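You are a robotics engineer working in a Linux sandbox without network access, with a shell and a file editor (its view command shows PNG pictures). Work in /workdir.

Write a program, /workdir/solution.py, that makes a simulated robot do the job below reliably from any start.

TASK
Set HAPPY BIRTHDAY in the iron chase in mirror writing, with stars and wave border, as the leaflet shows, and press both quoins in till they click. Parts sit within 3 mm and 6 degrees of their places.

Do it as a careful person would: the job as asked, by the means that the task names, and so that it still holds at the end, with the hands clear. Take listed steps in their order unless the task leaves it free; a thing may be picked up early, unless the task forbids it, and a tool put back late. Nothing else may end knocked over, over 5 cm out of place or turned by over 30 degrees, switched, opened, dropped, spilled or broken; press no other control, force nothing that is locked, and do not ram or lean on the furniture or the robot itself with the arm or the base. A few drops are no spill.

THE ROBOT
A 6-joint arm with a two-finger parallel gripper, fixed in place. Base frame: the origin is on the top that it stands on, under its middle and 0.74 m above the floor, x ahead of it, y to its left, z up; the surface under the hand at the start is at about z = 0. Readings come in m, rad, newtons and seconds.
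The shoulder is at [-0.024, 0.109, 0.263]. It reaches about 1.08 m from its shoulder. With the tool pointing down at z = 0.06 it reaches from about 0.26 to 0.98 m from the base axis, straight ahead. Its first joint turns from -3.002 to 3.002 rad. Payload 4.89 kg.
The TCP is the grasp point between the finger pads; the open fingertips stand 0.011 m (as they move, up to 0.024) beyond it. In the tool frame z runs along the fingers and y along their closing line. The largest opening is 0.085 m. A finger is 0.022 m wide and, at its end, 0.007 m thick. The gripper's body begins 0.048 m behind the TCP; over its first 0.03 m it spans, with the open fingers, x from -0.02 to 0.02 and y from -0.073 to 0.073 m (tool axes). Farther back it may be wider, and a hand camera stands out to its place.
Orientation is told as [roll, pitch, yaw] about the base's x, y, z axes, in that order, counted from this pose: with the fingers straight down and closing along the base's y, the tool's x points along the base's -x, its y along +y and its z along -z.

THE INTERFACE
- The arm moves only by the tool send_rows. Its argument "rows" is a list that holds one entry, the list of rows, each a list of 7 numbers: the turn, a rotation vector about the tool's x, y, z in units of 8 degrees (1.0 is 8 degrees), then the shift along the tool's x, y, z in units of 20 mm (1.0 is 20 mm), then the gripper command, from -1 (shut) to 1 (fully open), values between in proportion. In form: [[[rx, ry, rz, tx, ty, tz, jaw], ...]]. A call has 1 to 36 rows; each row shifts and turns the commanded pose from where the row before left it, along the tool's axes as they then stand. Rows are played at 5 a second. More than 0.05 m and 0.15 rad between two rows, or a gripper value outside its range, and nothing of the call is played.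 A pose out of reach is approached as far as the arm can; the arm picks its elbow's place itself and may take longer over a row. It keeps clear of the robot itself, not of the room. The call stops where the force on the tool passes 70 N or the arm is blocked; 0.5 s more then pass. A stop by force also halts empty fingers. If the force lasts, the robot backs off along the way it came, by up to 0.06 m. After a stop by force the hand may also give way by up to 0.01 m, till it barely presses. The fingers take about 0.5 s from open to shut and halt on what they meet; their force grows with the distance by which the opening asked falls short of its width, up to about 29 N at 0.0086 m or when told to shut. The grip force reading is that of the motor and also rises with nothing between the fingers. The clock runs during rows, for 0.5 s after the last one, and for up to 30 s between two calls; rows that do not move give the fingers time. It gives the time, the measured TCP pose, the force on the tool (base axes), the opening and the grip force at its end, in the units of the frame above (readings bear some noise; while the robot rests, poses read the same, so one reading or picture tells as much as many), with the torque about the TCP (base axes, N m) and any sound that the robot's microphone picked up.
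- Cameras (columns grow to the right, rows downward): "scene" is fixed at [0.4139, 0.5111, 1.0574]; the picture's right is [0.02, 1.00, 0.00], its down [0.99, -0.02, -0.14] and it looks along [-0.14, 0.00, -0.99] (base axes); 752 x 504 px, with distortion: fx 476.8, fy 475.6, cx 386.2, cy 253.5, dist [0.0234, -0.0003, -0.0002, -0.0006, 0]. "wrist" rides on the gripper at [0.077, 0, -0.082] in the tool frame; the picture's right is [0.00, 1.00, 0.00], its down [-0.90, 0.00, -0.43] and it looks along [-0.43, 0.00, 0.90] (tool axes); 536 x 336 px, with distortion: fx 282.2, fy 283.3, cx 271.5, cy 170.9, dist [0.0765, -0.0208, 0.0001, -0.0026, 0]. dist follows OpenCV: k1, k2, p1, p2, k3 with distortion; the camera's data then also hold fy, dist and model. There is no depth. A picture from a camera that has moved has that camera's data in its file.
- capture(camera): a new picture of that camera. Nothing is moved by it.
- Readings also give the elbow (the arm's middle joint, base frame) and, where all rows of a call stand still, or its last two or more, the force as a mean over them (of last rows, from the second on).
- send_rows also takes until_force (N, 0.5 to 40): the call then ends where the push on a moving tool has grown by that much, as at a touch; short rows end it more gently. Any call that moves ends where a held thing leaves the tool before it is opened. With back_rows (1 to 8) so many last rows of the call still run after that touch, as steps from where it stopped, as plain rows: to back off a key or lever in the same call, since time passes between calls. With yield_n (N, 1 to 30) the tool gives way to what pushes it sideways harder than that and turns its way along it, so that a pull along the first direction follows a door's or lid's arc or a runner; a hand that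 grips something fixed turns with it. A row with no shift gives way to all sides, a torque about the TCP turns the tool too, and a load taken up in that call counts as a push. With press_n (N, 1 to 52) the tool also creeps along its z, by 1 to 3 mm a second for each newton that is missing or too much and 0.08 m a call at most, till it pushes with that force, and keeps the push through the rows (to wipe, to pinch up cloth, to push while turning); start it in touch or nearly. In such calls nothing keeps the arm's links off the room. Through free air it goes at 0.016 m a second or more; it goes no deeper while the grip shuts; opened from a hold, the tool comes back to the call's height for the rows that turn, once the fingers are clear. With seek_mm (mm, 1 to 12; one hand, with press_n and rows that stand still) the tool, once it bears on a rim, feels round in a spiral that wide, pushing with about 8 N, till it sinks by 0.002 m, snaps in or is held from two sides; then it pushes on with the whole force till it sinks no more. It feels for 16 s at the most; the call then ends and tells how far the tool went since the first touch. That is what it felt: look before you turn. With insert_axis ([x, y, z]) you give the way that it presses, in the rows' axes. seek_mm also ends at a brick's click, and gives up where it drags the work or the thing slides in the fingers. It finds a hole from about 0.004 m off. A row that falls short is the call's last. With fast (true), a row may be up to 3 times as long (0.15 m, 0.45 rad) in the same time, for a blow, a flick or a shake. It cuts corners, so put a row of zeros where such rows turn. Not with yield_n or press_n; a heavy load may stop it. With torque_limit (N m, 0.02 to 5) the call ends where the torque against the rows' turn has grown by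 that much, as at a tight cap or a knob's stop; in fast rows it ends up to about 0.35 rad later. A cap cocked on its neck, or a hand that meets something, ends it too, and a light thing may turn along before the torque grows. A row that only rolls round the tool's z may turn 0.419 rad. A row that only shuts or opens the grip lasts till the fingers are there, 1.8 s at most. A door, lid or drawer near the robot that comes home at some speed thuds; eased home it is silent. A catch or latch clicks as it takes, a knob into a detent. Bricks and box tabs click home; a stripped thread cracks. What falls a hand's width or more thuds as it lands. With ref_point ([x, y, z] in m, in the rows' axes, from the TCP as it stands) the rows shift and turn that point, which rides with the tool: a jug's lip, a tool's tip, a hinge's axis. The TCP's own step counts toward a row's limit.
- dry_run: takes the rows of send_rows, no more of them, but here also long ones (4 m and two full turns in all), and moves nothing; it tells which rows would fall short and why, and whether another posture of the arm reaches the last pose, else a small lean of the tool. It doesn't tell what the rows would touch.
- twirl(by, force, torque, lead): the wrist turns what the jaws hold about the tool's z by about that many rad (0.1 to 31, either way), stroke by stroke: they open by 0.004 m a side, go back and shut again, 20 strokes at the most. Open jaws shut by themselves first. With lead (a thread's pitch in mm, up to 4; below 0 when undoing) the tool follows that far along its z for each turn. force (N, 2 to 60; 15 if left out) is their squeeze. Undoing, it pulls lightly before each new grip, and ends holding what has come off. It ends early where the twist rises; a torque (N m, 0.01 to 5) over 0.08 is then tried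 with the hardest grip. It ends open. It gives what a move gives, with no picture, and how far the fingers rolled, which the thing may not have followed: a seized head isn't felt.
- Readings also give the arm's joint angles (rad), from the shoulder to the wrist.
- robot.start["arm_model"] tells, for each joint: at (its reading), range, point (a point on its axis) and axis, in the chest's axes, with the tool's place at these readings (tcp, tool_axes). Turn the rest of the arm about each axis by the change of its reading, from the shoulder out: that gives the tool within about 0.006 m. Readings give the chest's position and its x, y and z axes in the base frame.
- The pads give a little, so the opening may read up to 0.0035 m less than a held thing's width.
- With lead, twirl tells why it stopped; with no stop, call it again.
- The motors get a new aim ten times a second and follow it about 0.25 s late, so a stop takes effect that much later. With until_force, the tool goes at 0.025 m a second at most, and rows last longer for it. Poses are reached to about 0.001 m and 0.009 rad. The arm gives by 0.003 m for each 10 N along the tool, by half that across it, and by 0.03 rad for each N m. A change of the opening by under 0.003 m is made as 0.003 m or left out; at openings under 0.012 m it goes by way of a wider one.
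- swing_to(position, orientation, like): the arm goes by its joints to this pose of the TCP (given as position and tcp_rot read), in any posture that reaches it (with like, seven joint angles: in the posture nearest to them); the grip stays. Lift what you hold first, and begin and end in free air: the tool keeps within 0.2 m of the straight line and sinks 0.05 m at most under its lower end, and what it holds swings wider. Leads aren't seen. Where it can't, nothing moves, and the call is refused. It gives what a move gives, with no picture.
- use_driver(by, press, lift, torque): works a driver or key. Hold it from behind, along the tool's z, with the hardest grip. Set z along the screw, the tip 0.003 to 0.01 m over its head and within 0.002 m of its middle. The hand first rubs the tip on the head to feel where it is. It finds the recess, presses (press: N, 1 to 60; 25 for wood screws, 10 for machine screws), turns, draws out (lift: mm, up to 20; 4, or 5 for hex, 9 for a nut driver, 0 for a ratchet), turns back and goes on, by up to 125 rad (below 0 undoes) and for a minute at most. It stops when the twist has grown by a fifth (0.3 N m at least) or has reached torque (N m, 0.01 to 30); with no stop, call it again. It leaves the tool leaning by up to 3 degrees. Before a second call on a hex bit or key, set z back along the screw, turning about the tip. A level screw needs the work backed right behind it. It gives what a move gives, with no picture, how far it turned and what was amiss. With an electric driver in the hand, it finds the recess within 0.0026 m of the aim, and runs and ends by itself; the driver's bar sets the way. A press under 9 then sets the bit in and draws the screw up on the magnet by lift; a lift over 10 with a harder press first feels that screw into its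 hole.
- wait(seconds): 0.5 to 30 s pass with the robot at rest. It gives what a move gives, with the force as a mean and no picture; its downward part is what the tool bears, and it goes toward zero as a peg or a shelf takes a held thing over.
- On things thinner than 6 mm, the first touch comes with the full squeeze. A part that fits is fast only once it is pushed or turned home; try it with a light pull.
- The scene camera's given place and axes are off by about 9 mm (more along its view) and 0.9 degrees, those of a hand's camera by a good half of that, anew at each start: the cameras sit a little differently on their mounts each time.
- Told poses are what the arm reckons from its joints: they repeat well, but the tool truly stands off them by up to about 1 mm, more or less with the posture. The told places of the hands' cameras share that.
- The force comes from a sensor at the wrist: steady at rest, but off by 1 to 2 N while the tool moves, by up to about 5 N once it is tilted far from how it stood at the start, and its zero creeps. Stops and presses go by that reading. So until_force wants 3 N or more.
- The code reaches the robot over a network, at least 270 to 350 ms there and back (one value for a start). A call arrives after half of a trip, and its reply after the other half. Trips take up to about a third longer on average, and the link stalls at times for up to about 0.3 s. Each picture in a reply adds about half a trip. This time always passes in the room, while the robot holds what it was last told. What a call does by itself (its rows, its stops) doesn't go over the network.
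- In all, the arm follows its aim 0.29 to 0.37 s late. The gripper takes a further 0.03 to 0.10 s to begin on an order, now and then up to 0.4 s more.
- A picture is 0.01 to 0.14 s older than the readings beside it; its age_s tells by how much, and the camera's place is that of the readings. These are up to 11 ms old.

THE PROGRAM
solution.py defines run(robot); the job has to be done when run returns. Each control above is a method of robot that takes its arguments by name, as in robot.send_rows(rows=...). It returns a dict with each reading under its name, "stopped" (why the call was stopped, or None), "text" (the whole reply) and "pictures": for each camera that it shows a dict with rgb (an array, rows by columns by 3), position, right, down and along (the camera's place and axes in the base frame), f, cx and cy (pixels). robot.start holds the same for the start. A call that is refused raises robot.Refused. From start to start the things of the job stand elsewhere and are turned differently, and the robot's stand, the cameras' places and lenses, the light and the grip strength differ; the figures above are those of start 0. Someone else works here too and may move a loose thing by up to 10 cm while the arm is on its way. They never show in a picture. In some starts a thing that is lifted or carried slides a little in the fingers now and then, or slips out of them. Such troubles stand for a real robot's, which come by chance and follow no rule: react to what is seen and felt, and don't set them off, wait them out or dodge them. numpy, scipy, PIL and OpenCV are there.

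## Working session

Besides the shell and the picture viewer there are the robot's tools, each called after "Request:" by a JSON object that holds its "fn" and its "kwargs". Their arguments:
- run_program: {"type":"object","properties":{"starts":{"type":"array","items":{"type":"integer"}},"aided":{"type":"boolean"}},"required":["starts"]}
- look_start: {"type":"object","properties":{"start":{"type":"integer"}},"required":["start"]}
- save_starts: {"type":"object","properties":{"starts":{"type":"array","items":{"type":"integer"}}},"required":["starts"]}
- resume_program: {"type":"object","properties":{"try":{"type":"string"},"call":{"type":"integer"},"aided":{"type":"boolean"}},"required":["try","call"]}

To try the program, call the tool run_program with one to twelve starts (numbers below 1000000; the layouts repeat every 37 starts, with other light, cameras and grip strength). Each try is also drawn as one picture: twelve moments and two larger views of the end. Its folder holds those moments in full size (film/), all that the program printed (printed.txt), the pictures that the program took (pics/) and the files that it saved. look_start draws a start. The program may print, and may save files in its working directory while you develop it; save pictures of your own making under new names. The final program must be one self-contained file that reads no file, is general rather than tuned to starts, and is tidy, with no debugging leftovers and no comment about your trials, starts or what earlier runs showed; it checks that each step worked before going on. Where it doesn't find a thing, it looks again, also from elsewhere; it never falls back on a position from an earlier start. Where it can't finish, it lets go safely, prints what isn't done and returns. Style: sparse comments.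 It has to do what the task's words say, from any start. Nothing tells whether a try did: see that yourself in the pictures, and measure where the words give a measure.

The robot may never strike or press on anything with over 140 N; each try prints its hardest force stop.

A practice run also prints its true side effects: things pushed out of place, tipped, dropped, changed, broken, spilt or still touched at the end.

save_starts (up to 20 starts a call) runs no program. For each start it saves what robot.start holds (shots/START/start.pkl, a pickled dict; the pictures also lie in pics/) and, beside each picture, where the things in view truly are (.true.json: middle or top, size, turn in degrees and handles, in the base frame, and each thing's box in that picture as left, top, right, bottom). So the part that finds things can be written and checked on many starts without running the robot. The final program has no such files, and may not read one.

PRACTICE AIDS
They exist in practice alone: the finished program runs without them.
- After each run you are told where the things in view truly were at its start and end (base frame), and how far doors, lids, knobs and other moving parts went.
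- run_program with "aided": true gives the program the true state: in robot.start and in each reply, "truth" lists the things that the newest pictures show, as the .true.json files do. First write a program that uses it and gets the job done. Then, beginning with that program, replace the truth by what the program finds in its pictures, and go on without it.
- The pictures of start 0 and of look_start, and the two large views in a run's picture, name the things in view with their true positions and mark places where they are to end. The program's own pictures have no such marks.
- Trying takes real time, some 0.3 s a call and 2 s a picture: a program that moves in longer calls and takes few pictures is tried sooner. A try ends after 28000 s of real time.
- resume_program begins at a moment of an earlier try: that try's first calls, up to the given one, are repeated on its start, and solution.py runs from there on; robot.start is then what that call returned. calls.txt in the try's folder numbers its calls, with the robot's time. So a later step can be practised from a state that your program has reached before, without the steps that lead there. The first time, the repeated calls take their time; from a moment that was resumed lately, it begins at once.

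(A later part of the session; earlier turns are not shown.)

View /workdir/v/m.png

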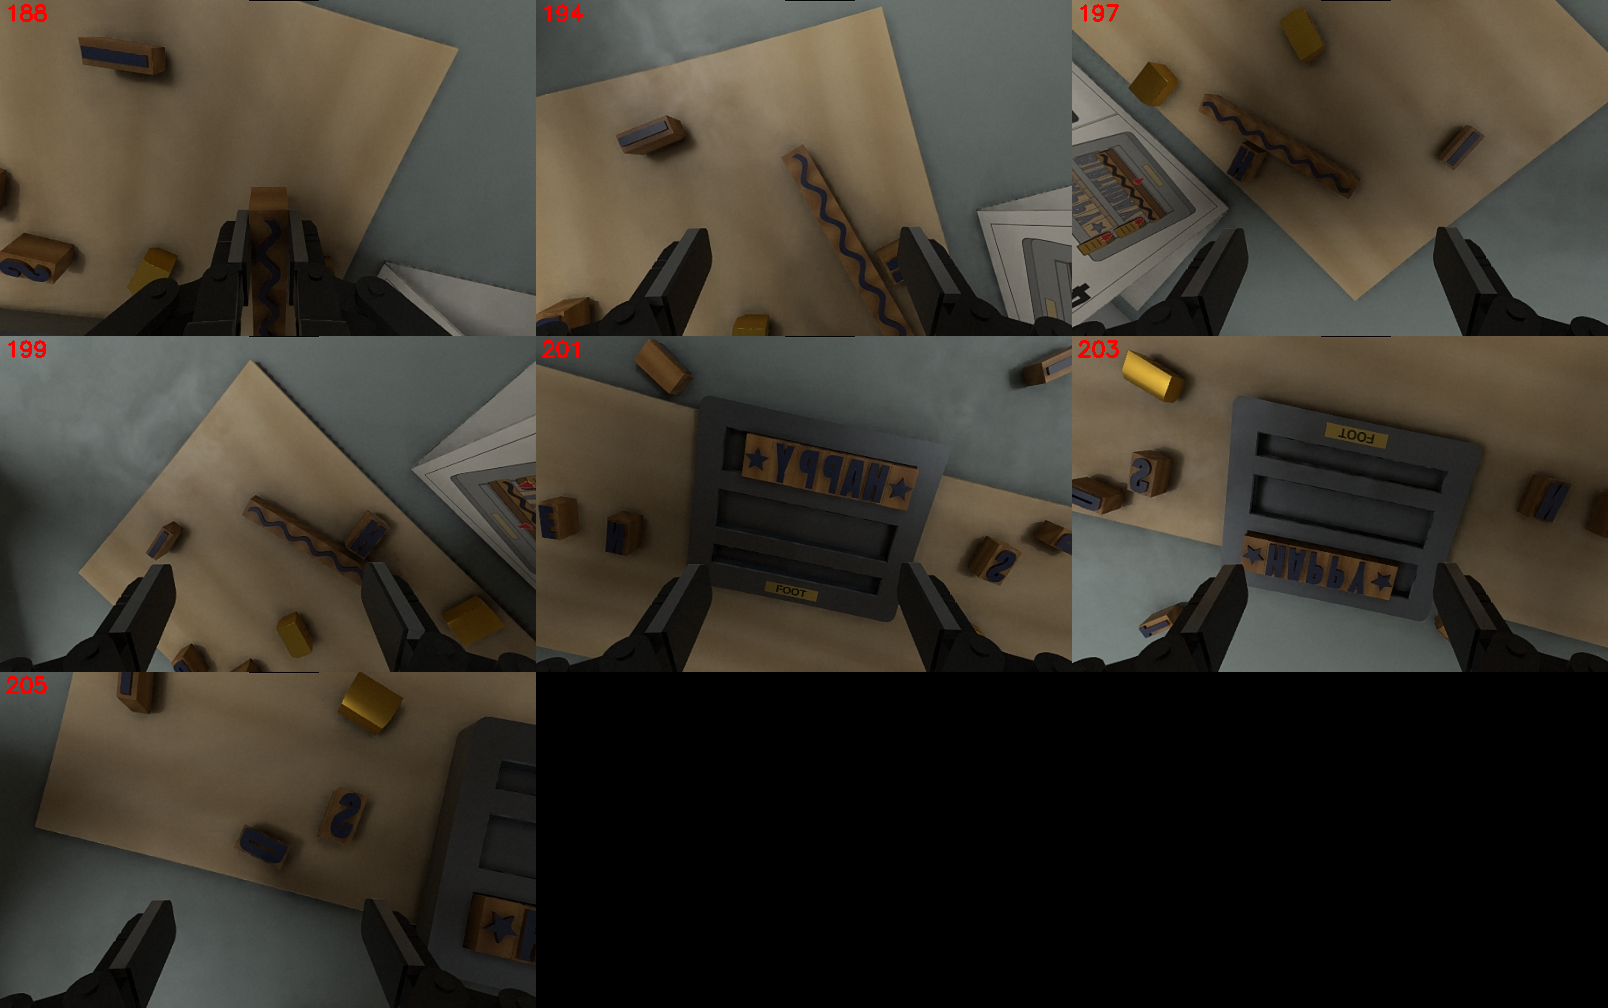

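```bash
cd /workdir && ls && wc -l src/*.py
```

```text
__pycache__
benches.pkl
board1.py
boards.pkl
build.sh
cal0.pkl
cal10.pkl
cal_3.pkl
cal_b.pkl
cal_l.pkl
calls.py
dev.py
ex.py
exp_lib.py
faces.pkl
fin.py
fit1.py
glyph.pkl
letters.pkl
mont.py
o1.txt
o2.txt
pics
rp.py
runs
sh.py
shots
solution.py
src
src_withlogs
start0
stats.py
sub.py
t1.py
t10.py
t11.py
t12.py
t13.py
t14.py
t15.py
t16.py
t17.py
t18.py
t19.py
t2.py
t20.py
t21.py
t22.py
t23.py
t24.py
t25.py
t26.py
t27.py
t28.py
t29.py
t3.py
t30.py
t31.py
t32.py
t33.py
t34.py
t35.py
t36.py
t37.py
t38.py
t39.py
t4.py
t40.py
t41.py
t42.py
t43.py
t44.py
t45.py
t46.py
t47.py
t48.py
t49.py
t5.py
t50.py
t51.py
t52.py
t53.py
t54.py
t55.py
t56.py
t57.py
t58.py
t59.py
t6.py
t60.py
t61.py
t62.py
t63.py
t64.py
t65.py
t66.py
t67.py
t7.py
t70.py
t71.py
t72.py
t73.py
t74.py
t75.py
t76.py
t77.py
t78.py
t79.py
t8.py
t80.py
t81.py
t82.py
t9.py
t_cal.py
t_glyph.py
t_id.py
t_plan.py
t_plan2.py
tr.sh
und.py
v
    85 src/a_base.py
   304 src/b_arm.py
   270 src/c_view.py
   157 src/d_bench.py
    98 src/dev_tail.py
   189 src/e_parts.py
    67 src/exp_data.py
    27 src/exp_dry.py
    33 src/exp_head.py
    23 src/exp_shelf.py
    59 src/exp_survey.py
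   389 src/f_world.py
   264 src/g_plan.py
   430 src/h_job.py
  2395 total
```

```bash
cd /workdir && cat src/f_world.py
```

```text
def heading_of(T):
    return np.arctan2(T[1, 0], T[0, 0])


class Bench:
    """Where everything stands, as the wrist camera finds it."""

    STEP = 0.002

    def __init__(self, arm):
        self.arm, self.optics = arm, Optics()
        self.mount = inv(arm.tool) @ View(arm.robot.start["pictures"]["wrist"], self.optics).told
        self.board = self.chase = None
        self.surveyed = False
        self.views, self.loose, self.placed, self.locked = [], [], {}, set()

    @property
    def parts(self):
        return self.loose + list(self.placed.values())

    def boxes(self, but=None):
        return [part.box for part in self.parts if part is not but]

    def vacant(self, point):
        return all(box_distance(body, point) > 0.003 for body in self.boxes())

    def level(self, P):
        """The height of what lies under the points."""
        height = np.zeros(np.shape(P)[:-1])
        for body in (self.board, self.chase):
            over = (np.abs(apply(inv(body.pose), P)[..., :2]) < body.half[:2]).all(-1)
            height = np.where(over, body.place[2] + body.half[2], height)
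        return height

    def floors(self, point):
        """The heights on which a part at the point may rest."""
        level = float(self.level(point))
        return [level, level - DEPTH] if level > 0.012 else [level]

    def settle(self, part):
        """Lays the part flat on the bench or the board, where the pictures show it nearly so."""
        heights = np.sort(apply(part.pose, corners(part.half))[:, 2])[:4]
        level = self.level(part.place + corners((0.004, 0.004, 0))).max()
        even = np.ptp(self.level(apply(part.pose, corners(part.half + 0.003)))) == 0
        part.flat = np.ptp(heights) < (0.012 if even else 0.006) and abs(heights.mean() - level) < 0.008 and level < 0.012
        if part.flat:
            part.pose = part.laid(part.place, level)
            part.fit((5, 3, 2, 2))
        return part

    def traces(self, views, voids):
        """The bench's cells, and how much each looks like a part that is not known yet."""
        P = apply(self.board.pose, grid((-0.52, 0.52), (-0.37, 0.196), self.STEP))
        level = self.level(P)
        P[..., 2] = level + np.where(level > 0.02, 0.004, 0.011)
        label = box((*LABEL.min(0), 0.009), (*LABEL.max(0), 0.01), self.chase.pose)
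        unknown = []
        for view in views:
            mask = np.ones(view.hue.shape, np.float32)
            for T, half in [label, *voids, *self.boxes()]:
                cv2.fillConvexPoly(mask, cv2.convexHull(view.project(apply(T, corners(half + 0.002))).astype(np.int32)), 0)
            unknown.append(view.pick(mask, view.project(P)))
        warmth, green, iron = mosaic(views, "warmth", P, self.arm.STAND), mosaic(views, "green", P, self.arm.STAND), level > 0.02
        bare = (box_distance(self.board.box, P) > 0.008) & (level == 0) | (cv2.erode(np.uint8(iron), np.ones((11, 11))) > 0)
        wood = mean_seen(np.clip((warmth - np.where(bare, 0.55, 1.3)) / 0.5, 0, 1) * unknown)
        blue = np.where(iron, (self.optics.iron_green - 0.08 - green) / 0.08, (np.where(level > 0, 0.55, -0.2) - warmth) / 0.4)
        ink = mean_seen(np.clip(blue, 0, 1) * unknown) * (cv2.dilate(wood, np.ones((7, 7))) > 0.3)
        return P, np.minimum(wood + ink, 1) * (box_distance(self.arm.room[0], P) > -0.006)

    def spots(self, views, voids, bars=True):
        """Unexplained blobs as (middle, heading of the long side, whether it is a long bar)."""
        if not views:
            return []
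        P, trace = self.traces(views, voids)

        def bar(x, y):
            inside = (np.abs(x) < 0.074) & (np.abs(y) < 0.006)
            fringe = (np.abs(x) < 0.095) & (np.abs(y) < 0.025) & ((np.abs(x) > 0.085) | (np.abs(y) > 0.018))
            return inside / inside.sum() - 0.3 * fringe / fringe.sum()

        if bars and not any(part.kind is WAVE for part in self.parts):
            closed = cv2.morphologyEx(np.float32(trace), cv2.MORPH_CLOSE, np.ones((4, 4)))
            peak = np.maximum(cv2.dilate(cv2.GaussianBlur(closed, (0, 0), 2), np.ones((9, 9))), 0.35)
            score, angle, cell = pattern_search([(np.minimum(closed / peak, 1), bar)], self.STEP, 0.1, np.arange(0, 180, 3) * DEG)[0]
            if score > 0.7:
                return [(P[cell], heading_of(self.board.pose) + angle, True)]
        smooth, found = cv2.GaussianBlur(trace, (0, 0), 3), []
        peaks = np.argwhere((smooth > 0.3) & (smooth == cv2.dilate(smooth, np.ones((11, 11)))))
        for cell in sorted(map(tuple, peaks), key=lambda cell: -smooth[cell]):
            middle = P[cell]
            for _ in range(3):
                near = norm((P - middle)[..., :2], axis=-1) < 0.022
                middle = np.average(P[near], 0, trace[near] ** 2)
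            long = np.linalg.eigh(np.cov(P[near][:, :2].T, aweights=trace[near] ** 2))[1][:, 1]
            found.append((middle, np.arctan2(long[1], long[0]), False))
        return found

    def read_shape(self, kinds, turns, views, point, heading):
        """The kind and turn that fit the silhouettes best, or None."""
        parts = [Part(kind, resting(kind, turn(EZ, heading) @ R, point, level), views).fit((8, 7, 6, 4, 3))
                 for kind in kinds for R in turns for level in self.floors(point)]
        ranking = []
        for part in sorted(parts, key=lambda part: -part.edges - 0.1 * part.inked())[:8]:
            P = apply(self.settle(part.fit((3, 2, 2))).pose, corners(part.half))
            adrift = abs((P[:, 2] - self.level(P)).min()) if not part.flat and self.level(P).max() < 0.012 else 0
            ranking.append((part.agreement() + 0.15 * part.inked() - 25 * max(adrift - 0.002, 0), part))
        score, best = max(ranking, key=lambda entry: entry[0])
        rival = max([s for s, part in ranking if part.pose[:3, 2] @ best.pose[:3, 2] < 0.8] + [0])
        best.sure = len(views) > 2 and score > max(rival + 0.08, 0.35)
        return best if score > 0.2 else None

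    def read_wave(self, views, point, heading):
        """The border, by its face if the pictures show that, else by its silhouettes; or None."""
        bar = self.read_shape([BAR], [turn(EX, a) for a in np.arange(0, 360, 30) * DEG], views, point, heading)
        starts = [resting(WAVE, turn(EZ, heading), point, level) for level in self.floors(point)] + ([bar.pose] if bar else [])
        faces = [Part(WAVE, T @ pose(p=EX * x), views).fit((8, 6, 4, 3, 2, 2)) for T in starts for x in np.arange(-24, 25, 6) * MM]
        faces = [face for face in faces if face.likeness() > 0.75]
        if faces:
            bar = self.settle(max(faces, key=Part.agreement))
            bar.sure = True
            return bar
        if not bar or bar.agreement() < 0.25:
            return None
        bar.kind = WAVE
        return bar

    def identify(self, views, point, heading, long):
        """What the pictures show at the spot, or None."""
        quarter = np.pi / 2
        if not views:
            return None
        if long:
            return self.read_wave(views, point, heading)
        turns = [turn(EY, k * quarter) for k in range(4)]
        turns += [turn(EZ, k * quarter) @ turn(EX, quarter) for k in range(4)]
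        patch = mosaic(views, "green", point + lattice((-0.004, 0, 0.004), (-0.004, 0, 0.004), (0.004,)))
        if (patch > self.optics.board_green + 0.22).sum() > np.isfinite(patch).sum() / 2:
            return self.read_shape([QUOIN], turns, views, point, heading - quarter)
        uprights = [resting(TYPE["I"], np.eye(3), point, level) for level in self.floors(point)]
        part = max((read_face(views, T, np.arange(0, 360, 6) * DEG) for T in uprights), key=Part.likeness)
        if part.likeness() > 0.75:
            return self.settle(part)
        shape = self.read_shape(UNREAD, turns, views, point, heading - quarter)
        if shape and shape.inked() > 0:
            part = read_face(views, shape.pose, np.array([-6, 0, 6, 174, 180, 186]) * DEG)
            if part.sure:
                return self.settle(part)
        return shape

    def snap(self, hidden=()):
        picture = self.arm.robot.capture(camera="wrist")["pictures"]["wrist"]
        return View(picture, self.optics, (self.arm.tool, self.arm.opening, hidden))

    def look(self, point, direction=-EZ, distance=0.15, q6=None):
        """Pictures the point from about that direction and distance; gives a list of one view, or of none."""
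        arm, cameras, cost = self.arm, [], []
        side = unit(np.cross(direction, (0.3, 1, 0.1)))
        rolls = np.array([turn(EZ, a) @ DOWN for a in np.arange(0, 360, 15) * DEG])
        for off, round_about in [(0, 0), *lattice((12, 24, 36, 48), range(0, 360, 45))]:
            ray = turn(direction, round_about * DEG) @ turn(side, off * DEG) @ direction
            for far in (1, 1.2, 1.5):
                cameras += [pose(R, point - ray * distance * far) for R in align(-EZ, ray) @ rolls]
                cost += [off / 8 + 8 * (far - 1)] * len(rolls)
        tools = np.array(cameras) @ inv(self.mount)
        cost += 0.5 * arm.effort(tools) + 2 * tools[:, 2, 2]
        if q6 is not None:
            cost += 3 * np.abs(arm.model.solve(tools)[0][:, 5] - q6)
        cost[arm.clearance(tools, 0.085, self.boxes(), TRAVEL_FLOOR, arm.load) < 0.01] = np.inf
        for k in np.argsort(cost)[:21:10]:
            if np.isfinite(cost[k]):
                try:
                    arm.travel(tools[k], self.boxes(), 0 if len(arm.load) else 0.085)
                except Trouble as trouble:
                    print("Trying another viewpoint:", trouble)
                    continue
                self.views.append(self.snap(arm.load))
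                return self.views[-1:]
        return []

    def looks(self, point, leans, distance):
        """Views of the point that lean across the channels by these slopes."""
        return [view for lean in leans for view in self.look(point, unit(lean * self.chase.pose[:3, 1] - EZ), distance)]

    def sweep(self, lanes):
        for y in lanes:
            stations = apply(self.board.pose, lattice(np.linspace(-0.36, 0.36, 5), (y,), (0,)))
            gaps = norm(stations - self.arm.tool[:3, 3], axis=1)
            for point in stations[::1 if gaps[0] < gaps[-1] else -1]:
                self.look(point, distance=0.25)

    def cover(self):
        """Pictures what no view shows yet."""
        for point in apply(self.board.pose, lattice(np.arange(-0.42, 0.45, 0.06), np.arange(-0.32, 0.17, 0.06), (0.01,))):
            around = point + corners((0.025, 0.025, 0))
            free = min(box_distance(body, point) for body in self.arm.STAND) > 0.03
            if free and not np.any([view.sees(around) for view in self.views], 0).all():
                self.look(point, distance=0.25)

    def locate_board(self):
        """Finds the board roughly in the scene pictures, then exactly from as far off the furniture as can be."""
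        arm = self.arm
        replies = arm.robot.start, arm.robot.capture(camera="scene")
        self.board = Board(find_board([View(reply["pictures"]["scene"], Optics()) for reply in replies]))
        for margin in (0.035, 0.02, 0.008):
            arm.room, arm.shunned, self.views = room_boxes(self.board.pose, Leaflet(self.board.pose), margin), [], []
            self.sweep((-0.25, -0.07))
            if len(self.views) > 6:
                break
        if not self.views or not self.fit_board():
            raise Trouble("the board is not found")
        arm.room, arm.shunned = room_boxes(self.board.pose, Leaflet(self.board.pose)), []

    def fit_board(self):
        self.optics.error = np.eye(4)
        self.board = Board(find_board(self.views, self.board.box))
        self.board.views = self.views
        learn_colours(self.views, self.optics, self.board.pose)
        calibrate(self.views, self.optics, [self.board], (30, 30, 20, 20, 12))
        self.board.refit()
        calibrate(self.views, self.optics, [self.board], (12, 8, 8, 5))
        return self.board.fit((4, 3), boxes=Arm.STAND).edges > 0.22

    def locate_chase(self):
        """Finds the chase, and learns the camera's mount from views that are rolled round it."""
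        calibrate(self.views, self.optics, [self.board], (12, 8, 5))
        self.chase = find_chase(self.views, self.board.pose)
        for q6, distance in ((-2.4, 0.2), (-0.8, 0.27), (0.8, 0.2), (2.4, 0.27)):
            self.look(self.chase.place, distance=distance, q6=q6)
        self.chase = find_chase(self.views, self.board.pose)
        calibrate(self.views, self.optics, [self.board, self.chase], (6, 5, 4, 3, 3, 2, 2))
        if self.chase.fit((2,)).edges < 0.25:
            raise Trouble("the chase is not found")
        iron = apply(self.chase.pose, grid((-0.09, 0.09), (-0.06, 0.07), 0.005))
        self.optics.iron_green = np.nanmedian(mosaic(self.views, "green", iron))

    def survey(self):
        """Pictures the whole bench and finds everything on it."""
        self.views = []
        if self.surveyed:
            self.sweep((-0.25, -0.07, 0.1))
            self.cover()
            self.board.views = self.views
            self.board.refit()
            self.take_stock(self.views)
            return
        self.locate_board()
        self.sweep((0.1,))
        self.cover()
        self.locate_chase()
        self.surveyed = True
        self.arm.room = room_boxes(self.board.pose, find_leaflet(self.views, self.board.pose))
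        self.find_parts()
        letters = [part for part in self.loose if part.flat and part.kind.glyph]
        calibrate(self.views, self.optics, [self.board, self.chase, *letters], (3, 3, 2, 2))
        for part in self.loose:
            part.fit((3, 2, 2))

    def search(self, point):
        """Looks afresh at the surroundings of the point and at the chase."""
        self.views = []
        for place in [point] * int(norm((point - self.chase.place)[:2]) > 0.02) + [self.chase.place]:
            for side in (-1, 1):
                self.look(place * (1, 1, 0), unit(0.3 * side * self.chase.pose[:3, 1] - EZ), 0.26, 1.5 * side)
        self.take_stock(self.views)

    def take_stock(self, views):
        """Drops what the views do not bear out, and adds what is new in them."""
        if not self.follow_chase(views, guesses=[find_chase(views, self.board.pose).pose]):
            raise Trouble("the chase is not found")
        for slot in [slot for slot in self.placed if slot.channel not in self.locked]:
            if self.seated(slot, views) is False and not self.checked_closely(slot):
                self.loose.append(self.placed.pop(slot))
        for part in list(self.loose):
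            near = best_views(views, part.place, self.boxes(part))
            if near and not (part.sure and self.confirm(part, near)):
                self.loose.remove(part)
        self.find_parts()

    def follow_chase(self, views, boxes=(), guesses=()):
        """Refits the chase and tells whether it is seen; a single view can only trim its known place."""
        known, fits = self.chase.pose, []
        nudges = [pose(p=(x, y, 0)) for x, y in lattice((-0.008, 0, 0.008), (-0.008, 0, 0.008)) if x or y]
        nudges += [pose(turn(EZ, a * DEG)) for a in (-3, 3)]
        for T in [known, *guesses, *[known @ nudge for nudge in nudges]]:
            hiding = [*boxes, *[part.box for part in self.loose]]
            hiding += [(T @ inv(known) @ part.pose, part.half) for part in self.placed.values()]
            spread = (1e-5, 1e-5, 0.002, 3e-4, 3e-4, 1e-6) if T is known else (1e-5, 1e-5, 0.03, 0.004, 0.004, 1e-6)
            chase = Chase(T, views).fit((4, 3, 2, 2) if T is known else (8, 6, 4, 3, 2, 2), spread, T[:3, :3], hiding)
            ends = chase.ends_seen(hiding)
            merit = chase.edges + ends / 2
            if chase.edges > 0.22 and ends > 0.1 and (T is known or merit > 0.65):
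                fits.append((merit + 0.22 * (T is known), chase.pose))
        if not fits:
            return False
        T = max(fits, key=lambda fit: fit[0])[1]
        if len(views) < 2 and displacement(CHASE_HALF, T, known) > 0.0035:
            return False
        for part in self.placed.values():
            part.pose = T @ inv(known) @ part.pose
        self.chase.pose = T
        return True

    def confirm(self, part, views):
        """Refits a loose part, and tells whether it still lies about where it did."""
        if not views:
            return False
        spread = None if part.flat else (0.03, 0.03, 0.1, 0.004, 0.004, 0.001)
        seen = Part(part.kind, part.pose, views)
        seen.flat = part.flat
        seen.fit((8, 6, 4, 3, 2, 2), spread, boxes=self.boxes(part))
        if not seen.shown():
            return False
        part.pose = seen.pose
        return True

    def seated(self, slot, views):
        """Whether the slot's part sits in its place; None if the views do not show the place."""
        part, target = self.placed[slot], self.chase.pose @ slot.seat
        views = best_views(views, target[:3, 3] + EZ * 0.008, ())
        if not views:
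            return None
        seen = Part(part.kind, target, views)
        spread = (0.2 if part.kind.glyph else 0.01, 0.01, 0.05, 0.003, 0.002, 0.002)
        seen.fit((6, 4, 3, 2, 2), spread, target[:3, :3], self.boxes(part) + self.chase.bars)
        if not seen.shown() or not slot.holds(inv(self.chase.pose) @ seen.pose):
            return False
        part.pose = seen.pose
        return True

    def checked_closely(self, slot):
        """False if new pictures from close by show that the slot's part does not sit in its place."""
        views = self.looks((self.chase.pose @ slot.seat)[:3, 3], (0.45, 0, -0.45), 0.17)
        self.follow_chase(views)
        return self.seated(slot, views) is not False

    def misread(self, part, view):
        """Corrects a loose block, and says so, if the view plainly shows another letter or the same one turned round."""
        if part.kind not in TYPE.values():
            return False
        read = proofread(Part(part.kind, part.pose, [view]))
        turned = read.pose[:3, 1] @ part.pose[:3, 1] < 0 and part.kind.name not in SYMMETRIC
        wrong = read.sure and (read.kind is not part.kind or turned)
        if wrong:
            self.loose[self.loose.index(part)] = self.settle(read)
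        return wrong

    def reread(self, parts):
        """Studies the parts anew from close by."""
        for part in parts:
            self.loose.remove(part)
            self.loose += filter(None, [self.study(part.place, heading_of(part.pose) + np.pi / 2, False)])

    def find_parts(self):
        voids, bars = [], True
        for _ in range(6):
            spots = self.spots(self.views, voids, bars)
            if not spots:
                break
            while spots:
                spot = spots.pop(np.argmin([norm(point - self.arm.tool[:3, 3]) for point, *_ in spots]))
                if self.vacant(spot[0]):
                    part = self.identify(best_views(self.views, spot[0], self.boxes()), *spot)
                    part = part if part and part.certain else self.study(*spot)
                    if part and self.vacant(part.place):
                        self.loose.append(part)
                    elif spot[2]:
                        bars = False
                    else:
                        voids.append(box(spot[0] - 0.02, spot[0] + 0.02))

    def study(self, point, heading, long):
        """Looks closely from one side after another till it is plain what lies at the spot; None if nothing does."""
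        distance = 0.2 if long else 0.15
        views = self.look(point, distance=distance)
        near = [spot for spot in self.spots(views, (), long) if norm((spot[0] - point)[:2]) < 0.03 + 0.05 * long]
        spots = [spot for spot in near if spot[2] == long and norm((spot[0] - point)[:2]) < 0.03]
        point, heading, _ = min(spots, key=lambda spot: norm(spot[0] - point), default=(point, heading, long))
        part = self.identify(views, point, heading, long)
        if not near and not (part and part.kind.glyph and part.likeness() > 0.75 and self.vacant(part.place)):
            return None
        sides = (0, 180, 90, 270) if part and part.kind is QUOIN else (90, 270, 0, 180)
        for side in sides:
            if part and part.certain:
                break
            views += self.look(point, unit(turn(EZ, heading + side * DEG) @ EX * 1.1 - EZ), distance)
            part = self.identify(views, point, heading, long)
        return part if part or long else Part(CLUTTER, resting(CLUTTER, np.eye(3), point, float(self.level(point))))
```

```bash
cd /workdir && cat src/e_parts.py && cat rp.py ex.py
```

```text
# Width of each block (mm), then the figures of its mirrored face (0.1 mm); holes run clockwise.
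FACES = {
    "*": (21, "0,85 -22,23 -89,21 -39,-20 -55,-85 0,-50 55,-85 39,-20 89,21 22,23"),
    "A": (18, "46,146 -46,146 -73,-146 -20,-146 -16,-104 16,-104 20,-146 73,-146", "0,75 12,-53 -12,-53"),
    "B": (17, "67,146 -15,146 -48,130 -62,90 -60,45 -44,17 -62,-10 -68,-60 -60,-115 -25,-146 67,-146",
          "-8,38 -8,98 14,98 14,38", "-9,-96 -9,-14 15,-14 15,-96"),
    "D": (17, "68,146 -20,146 -52,130 -68,90 -68,-90 -52,-130 -20,-146 68,-146", "-13,-96 -13,96 13,96 13,-96"),
    "E": (15, "56,146 -54,146 -54,88 -2,88 -2,31 -51,31 -51,-25 -2,-25 -2,-92 -56,-92 -56,-146 56,-146"),
    "H": (18, "68,146 13,146 13,44 -13,44 -13,146 -68,146 -68,-146 -13,-146 -13,-20 13,-20 13,-146 68,-146"),
    "I": (12, "25,146 -25,146 -25,-146 25,-146"),
    "N": (18, "69,146 9,146 -8,60 -15,146 -69,146 -69,-146 -12,-146 7,-60 12,-146 69,-146"),
    "P": (19, "68,146 -15,146 -50,128 -67,85 -67,25 -50,-15 -18,-32 15,-32 15,-146 68,-146",
          "-11,23 -11,93 13,93 13,23"),
    "R": (20, "68,146 -20,146 -54,127 -68,85 -66,35 -47,6 -64,-25 -64,-146 -8,-146 -8,-20 11,-20 11,-146 68,-146",
          "-10,42 -10,92 9,92 9,42"),
    "S": (19, "0,150 -45,133 -66,95 -66,64 -14,64 -8,92 10,92 10,62 -55,-5 -68,-50 -62,-110 -35,-143 5,-150 "
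              "48,-132 66,-90 66,-36 11,-36 8,-92 -14,-92 -12,-48 52,20 66,70 60,115 35,143"),
    "T": (15, "60,146 -60,146 -60,90 -26,90 -26,-146 26,-146 26,90 60,90"),
    "Y": (20, "69,146 19,146 0,62 -19,146 -69,146 -24,-45 -24,-146 24,-146 24,-45 69,146")}
SYMMETRIC = ("I", "N", "S", "quoin", "wave")
QUOIN_PROFILE = np.array([(-5.5, -11), (5.5, -11), (9, -3.5), (9, 11), (-9, 11), (-9, -3.5)]) * MM
RELIEF = 2 * MM


class Kind:
    """A sort of part, standing upright: x runs along its channel and y across it."""

    def __init__(self, name, size, figures=(), profile=None, creased=False):
        self.name, self.half = name, np.array(size) * MM / 2
        x, y, z = self.half
        self.wooden = profile is None
        if self.wooden:
            profile = rectangle(-x, x, -z, z - RELIEF)
        self.flank = profile[profile[:, 0] > x - 1e-6, 1]
        self.blank = Kind(name, size) if figures else self
        self.outline = Outline.of_prism(profile, 2 * y, 0.002 if x < 0.05 else 0.003)
        self.creases = Outline.of_prism(profile, 2 * y, 0.003, 0.15) if creased else None
        self.glyph = Outline.of_figures(figures, z, 0.0015) if figures else None
        if figures:
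            self.face = grid((0.0008 - x, x - 0.0005), (0.001 - y, y - 0.0007), 0.0008)
            self.face += EZ * z - self.face.mean((0, 1))
            fine = np.zeros(np.array(self.face.shape[:2]) * 8, np.float32)
            spots = [((f - self.face[0, 0, :2]) / 0.0001 + 3.5)[:, ::-1].round().astype(np.int32) for f in figures]
            cv2.fillPoly(fine, spots, 1)
            self.stamp = cv2.resize(cv2.GaussianBlur(fine, (0, 0), 6), None, None, 1 / 8, 1 / 8, cv2.INTER_AREA)


def parse_figure(text):
    return np.array([point.split(",") for point in text.split()], float) * MM / 10


def wave_figure():
    x = np.linspace(-74, 74, 73)
    lower = np.c_[x, 3.5 * np.sin(x * np.pi * 6 / 74) - 2.1] * MM
    return np.vstack([lower, -lower])


TYPE = {name: Kind(name, (width, 34, 23), [*map(parse_figure, faces)]) for name, (width, *faces) in FACES.items()}
UNREAD = [Kind("?", (width, 34, 23)) for width in (12, 15, 17.5, 20)]
QUOIN = Kind("quoin", (18, 34, 22), profile=QUOIN_PROFILE)
WAVE = Kind("wave", (156, 17, 23), [wave_figure()])
BAR = Kind("wave", (156, 17, 23), creased=True)
CLUTTER = Kind("clutter", (30, 30, 26))


def resting(kind, R, point, level):
    return pose(R, (*point[:2], level + np.abs(R[2]) @ kind.half))


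class Part(Body):
    def __init__(self, kind, T, views=()):
        super().__init__(T, kind.half, views)
        self.kind, self.sure, self.staged = kind, False, False

    def terms(self, view, reach, boxes):
        shape = unbiased(*edge_terms(view, view.solid, self.kind.outline, self.pose, reach, 0.15, boxes))
        if self.kind.glyph:
            detail = unbiased(*edge_terms(view, view.ink, self.kind.glyph, self.pose, reach, 0.25, boxes))
        elif self.kind.creases and reach < 5:
            detail = edge_terms(view, view.light, self.kind.creases, self.pose, reach, 0.08, boxes, signed=False)
        else:
            return [shape]
        return [(shape[0], 0.4 * shape[1], shape[2]), detail]

    @property
    def certain(self):
        return self.sure and (self.flat or len(self.views) > 2)

    @property
    def up(self):
        """The part's own axis that points most nearly upward."""
        row = self.pose[2, :3]
        return np.sign(row) * (np.arange(3) == np.abs(row).argmax())

    @property
    def equal_poses(self):
        """The pose, and the one turned round if the part looks the same in it."""
        return [self.pose, self.pose @ HALF_TURN] if self.kind.name in SYMMETRIC else [self.pose]

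    @property
    def facing(self):
        """How squarely the best picture looks at the top face."""
        return max(unit(view.camera[:3, 3] - self.place) @ self.pose[:3, 2] for view in self.views)

    def laid(self, point, level):
        """The nearest pose in which the part lies flat on that level at the point."""
        R = self.pose[:3, :3]
        return resting(self.kind, align(R @ self.up, EZ) @ R, point, level)

    def shown(self):
        """Whether the pictures bear the pose out."""
        if self.kind.glyph and self.facing > 0.55:
            return self.likeness() > 0.75
        return Part(self.kind.blank, self.pose, self.views).fit((2,), [1e-5] * 6).edges > 0.25

    def agreement(self):
        """The share of edges that lie where they should, forgiving each picture a slight shift."""
        singles = [Part(self.kind, self.pose, [view]) for view in self.views]
        return np.mean([part.fit((2, 1.5, 1), [1e-4] * 3 + [5e-4] * 3).edges for part in singles])

    def likeness(self, name="ink", region=np.s_[:, :]):
        """How well the face in the pictures' map of that name matches this kind's."""
        P, scores = apply(self.pose, self.kind.face[region]), [(0, 1e-6)]
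        for view in self.views:
            ray = view.camera[:3, 3] - self.place
            facing, seen = unit(ray) @ self.pose[:3, 2], view.sees(P)
            if facing > 0.45 and seen.sum() > 0.7 * min(seen.size, 1200):
                pair = view.pick(getattr(view, name), view.project(P))[seen], self.kind.stamp[region][seen]
                scores.append((np.prod([unit(a - a.mean()) for a in pair], 0).sum(), (facing / norm(ray)) ** 4))
        return np.average([s for s, _ in scores], weights=[w for _, w in scores])

    def fine_likeness(self):
        return self.likeness("lettering", np.s_[1:-1, 1:-1])

    def inked(self):
        """-1 if the pictures show the top face bare, 1 if they show ink on a block's, else 0."""
        x, y, z = self.half
        P = apply(self.pose, lattice(np.linspace(-x, x, 24)[4:-4], np.linspace(-y, y, 14)[3:-3], (z - 0.001,)))
        shares = []
        for view in self.views if self.kind.wooden else ():
            facing, seen = unit(view.camera[:3, 3] - self.place) @ self.pose[:3, 2], view.sees(P)
            if facing > 0.4 and seen.mean() > 0.6:
                shares.append(np.mean(view.pick(view.warmth, view.project(P))[seen] < 0.8))
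        return np.clip(np.mean(shares) / 0.08 - 1, -1, int(self.kind is not BAR)) if shares else 0


def best_views(views, point, boxes, count=5):
    """Near views that show the point, from directions as different as can be."""
    around = point + corners((0.015, 0.015, 0.008))
    rays = {v: v.camera[:3, 3] - point for v in views if v.sees(around).sum() > 6 and v.sees(point[None] + EZ * 0.005, boxes)[0]}
    chosen = []
    while rays and len(chosen) < count:
        def worth(v):
            novelty = min([norm(unit(rays[v]) - unit(c.camera[:3, 3] - point)) for c in chosen] + [0.5])
            return (novelty + 0.15) * unit(rays[v])[2] ** (1 if chosen else 3) / norm(rays[v]) ** 2
        chosen.append(max(rays, key=worth))
        del rays[chosen[-1]]
    return chosen


def read_face(views, T, angles):
    """The block that best matches the pictures near the pose T, turned about its z by one of the angles."""
    guesses = {}
    square = grid((-0.028, 0.0281), (-0.028, 0.0281), 0.0008) + EZ * 0.0115
    for view in sorted(views, key=lambda v: -unit(v.camera[:3, 3] - T[:3, 3]) @ T[:3, 2])[:2]:
        for angle in angles:
            R = T[:3, :3] @ turn(EZ, angle)
            P = square @ R.T + T[:3, 3]
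            image = view.pick(view.ink, view.project(P))
            for kind in TYPE.values():
                scores = cv2.matchTemplate(image, kind.stamp, cv2.TM_CCOEFF_NORMED)
                cell = np.unravel_index(scores.argmax(), scores.shape)
                if scores[cell] > guesses.get((kind, view), (-1,))[0]:
                    guesses[kind, view] = scores[cell], kind, pose(R, P[cell] - R @ kind.face[0, 0])
    guesses = sorted(guesses.values(), key=lambda guess: -guess[0])[:4]
    return proofread(max((Part(kind, T, views).fit((6, 5, 4, 3, 2, 2)) for _, kind, T in guesses), key=Part.likeness))


def proofread(part):
    """Tries every letter, either way round, in the part's place."""
    rivals = [Part(kind, part.pose @ pose(turn(EZ, a)), part.views) for kind in TYPE.values() for a in (0, np.pi)]
    rivals = [rival.fit((3, 2, 2)) for rival in sorted(rivals, key=Part.fine_likeness)[-5:]]
    *others, best = sorted(rivals, key=Part.fine_likeness)
    others = [other.fine_likeness() for other in others if other.kind is not best.kind or other.kind.name not in SYMMETRIC]
    plain = best.likeness() > 0.75 and best.fine_likeness() > max(max(others) + 0.03, 0.8)
    best.sure = plain and (best.facing > 0.8 or len(best.views) > 2)
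    return best


# replay of a logged run: feeds logged replies to the current code until a call differs / index n
exec(open('/workdir/ex.py').read())
import builtins
def log(*a): pass
class Stop(Exception): pass
class Replay:
    class Refused(Exception): pass
    def __init__(s,run,st,n):
        s.start,s.L=rl(run,st); s.i=0; s.n=n
    def __getattr__(s,name):
        def call(**k):
            if s.i>=s.n: raise Stop()
            n,kk,r=s.L[s.i]
            if n!=name: print('DIFF',s.i,n,name); raise Stop()
            if n=='send_rows' and (np.shape(k['rows'])!=np.shape(kk['rows']) or np.abs(np.array(k['rows'])-kk['rows']).max()>0.05): print('DIFF rows',s.i); raise Stop()
            s.i+=1; return r
        return call
def replay(run,st,n):
    r=Replay(run,st,n); job=Compositor(r)
    try: job.work()
    except Stop: pass
    return job,r
def keep(job,name):
    job.arm.robot=None
    pickle.dump(job,open('/tmp/'+name+'.pkl','wb'))
class Dummy:
    class Refused(Exception): pass
    def __init__(s,st): s.start=st
def bench_from(run,s,n,upto=None):
    st=pickle.load(open(f'shots/{s%37}/start.pkl','rb'));arm=Arm(Dummy(st));b=Bench(arm)
    P={k:picture(f) for k,f in pics(run,s).items() if k<=n}
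    b.board=Board(find_board(P[1]))
    def view(p):
        t=View(p,b.optics).told@inv(b.mount);return View(p,b.optics,(t,0.085))
    b.all={k:view(p) for k,p in P.items() if k>1};b.view=view
    V=b.views=[v for k,v in b.all.items() if k<=(upto or n)]
    b.board.views=V
    learn_colours(V,b.optics,b.board.pose)
    calibrate(V,b.optics,[b.board],(40,40,40,30,30,20,20,12,12,8,8,5))
    b.chase=find_chase(V,b.board.pose)
    calibrate(V,b.optics,[b.board,b.chase],(6,5,4,3,3,2,2))
    arm.room=room_boxes(b.board.pose,find_leaflet(V,b.board.pose));b.surveyed=True
    return b
import sys,glob,os,time
os.chdir('/workdir')
SRC=os.environ.get('SRC','src');exec(''.join(open(SRC+'/'+f).read() for f in sorted(os.listdir(SRC)) if f[1]=='_'))
import pickle
from mont import mont
def save(n,im): cv2.imwrite('v/'+n+'.png',np.ascontiguousarray(im[...,::-1]) if im.ndim==3 else im)
def load(s,run='010'): return pickle.load(open(f'runs/{run}_start{s}/log.pkl','rb'))
S10=(2,4,5,6,8,22,25,31)
def tool_of(state): return pose(Rotation.from_euler("xyz", state["tcp_rot"]).as_matrix() @ DOWN, state["position"])
def yaw(T): return np.degrees(np.arctan2(T[1,0],T[0,0]))
np.set_printoptions(precision=3,suppress=True,linewidth=150)
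def overlay(v,body,size=None,scale=2,name=None):
    im=v.rgb if name is None else np.dstack([cv2.normalize(getattr(v,name),None,0,255,cv2.NORM_MINMAX).astype(np.uint8)]*3)
    im=cv2.resize(im,None,fx=scale,fy=scale,interpolation=cv2.INTER_CUBIC)
    for b in body if isinstance(body,list) else [body]:
        for o in ([b.kind.outline]+([b.kind.glyph] if b.kind.glyph else []) if hasattr(b,'kind') else [b.OUTLINE]+([b.RIMS] if hasattr(b,'RIMS') else [])):
            P,_,_=o.visible(b.pose,v)
            for u in (v.project(P)+.5)*scale-.5:cv2.circle(im,tuple(u.round().astype(int)),0,(0,255,0),-1)
    if size:
        c=(v.project(b.place)*scale).astype(int);im=cv2.getRectSubPix(im,(size[0]*scale,size[1]*scale),(float(c[0]),float(c[1])))
    return im
import json
def pics(run,s):
    d=f'runs/{run}_start{s}';F=sorted(f for f in glob.glob(d+'/pics/*.png') if not os.path.basename(f).startswith('000_'))
    F.sort(key=lambda f:int(os.path.basename(f).split('_')[0]))
    N=[int(l.split()[0]) for l in open(d+'/calls.txt') if 'capture' in l]
    return dict(zip(N,F))
def picture(f): return dict(json.load(open(f[:-3]+'json')),rgb=cv2.imread(f)[...,::-1].copy())
def rl(run,s):
    st,L=pickle.load(open(f'runs/{run}_start{s}/log.pkl','rb'));P=pics(run,s)
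    for i,(n,k,r) in enumerate(L):
        if n=='capture':r['pictures'][k['camera']]['rgb']=cv2.imread(P[i+1])[...,::-1].copy()
    return st,L
def view_at(L,i,o):
    a=[r for n,k,r in L[:i] if 'position' in r][-1]
    return View(L[i][2]['pictures']['wrist'],o,(tool_of(a),a['opening']))
```

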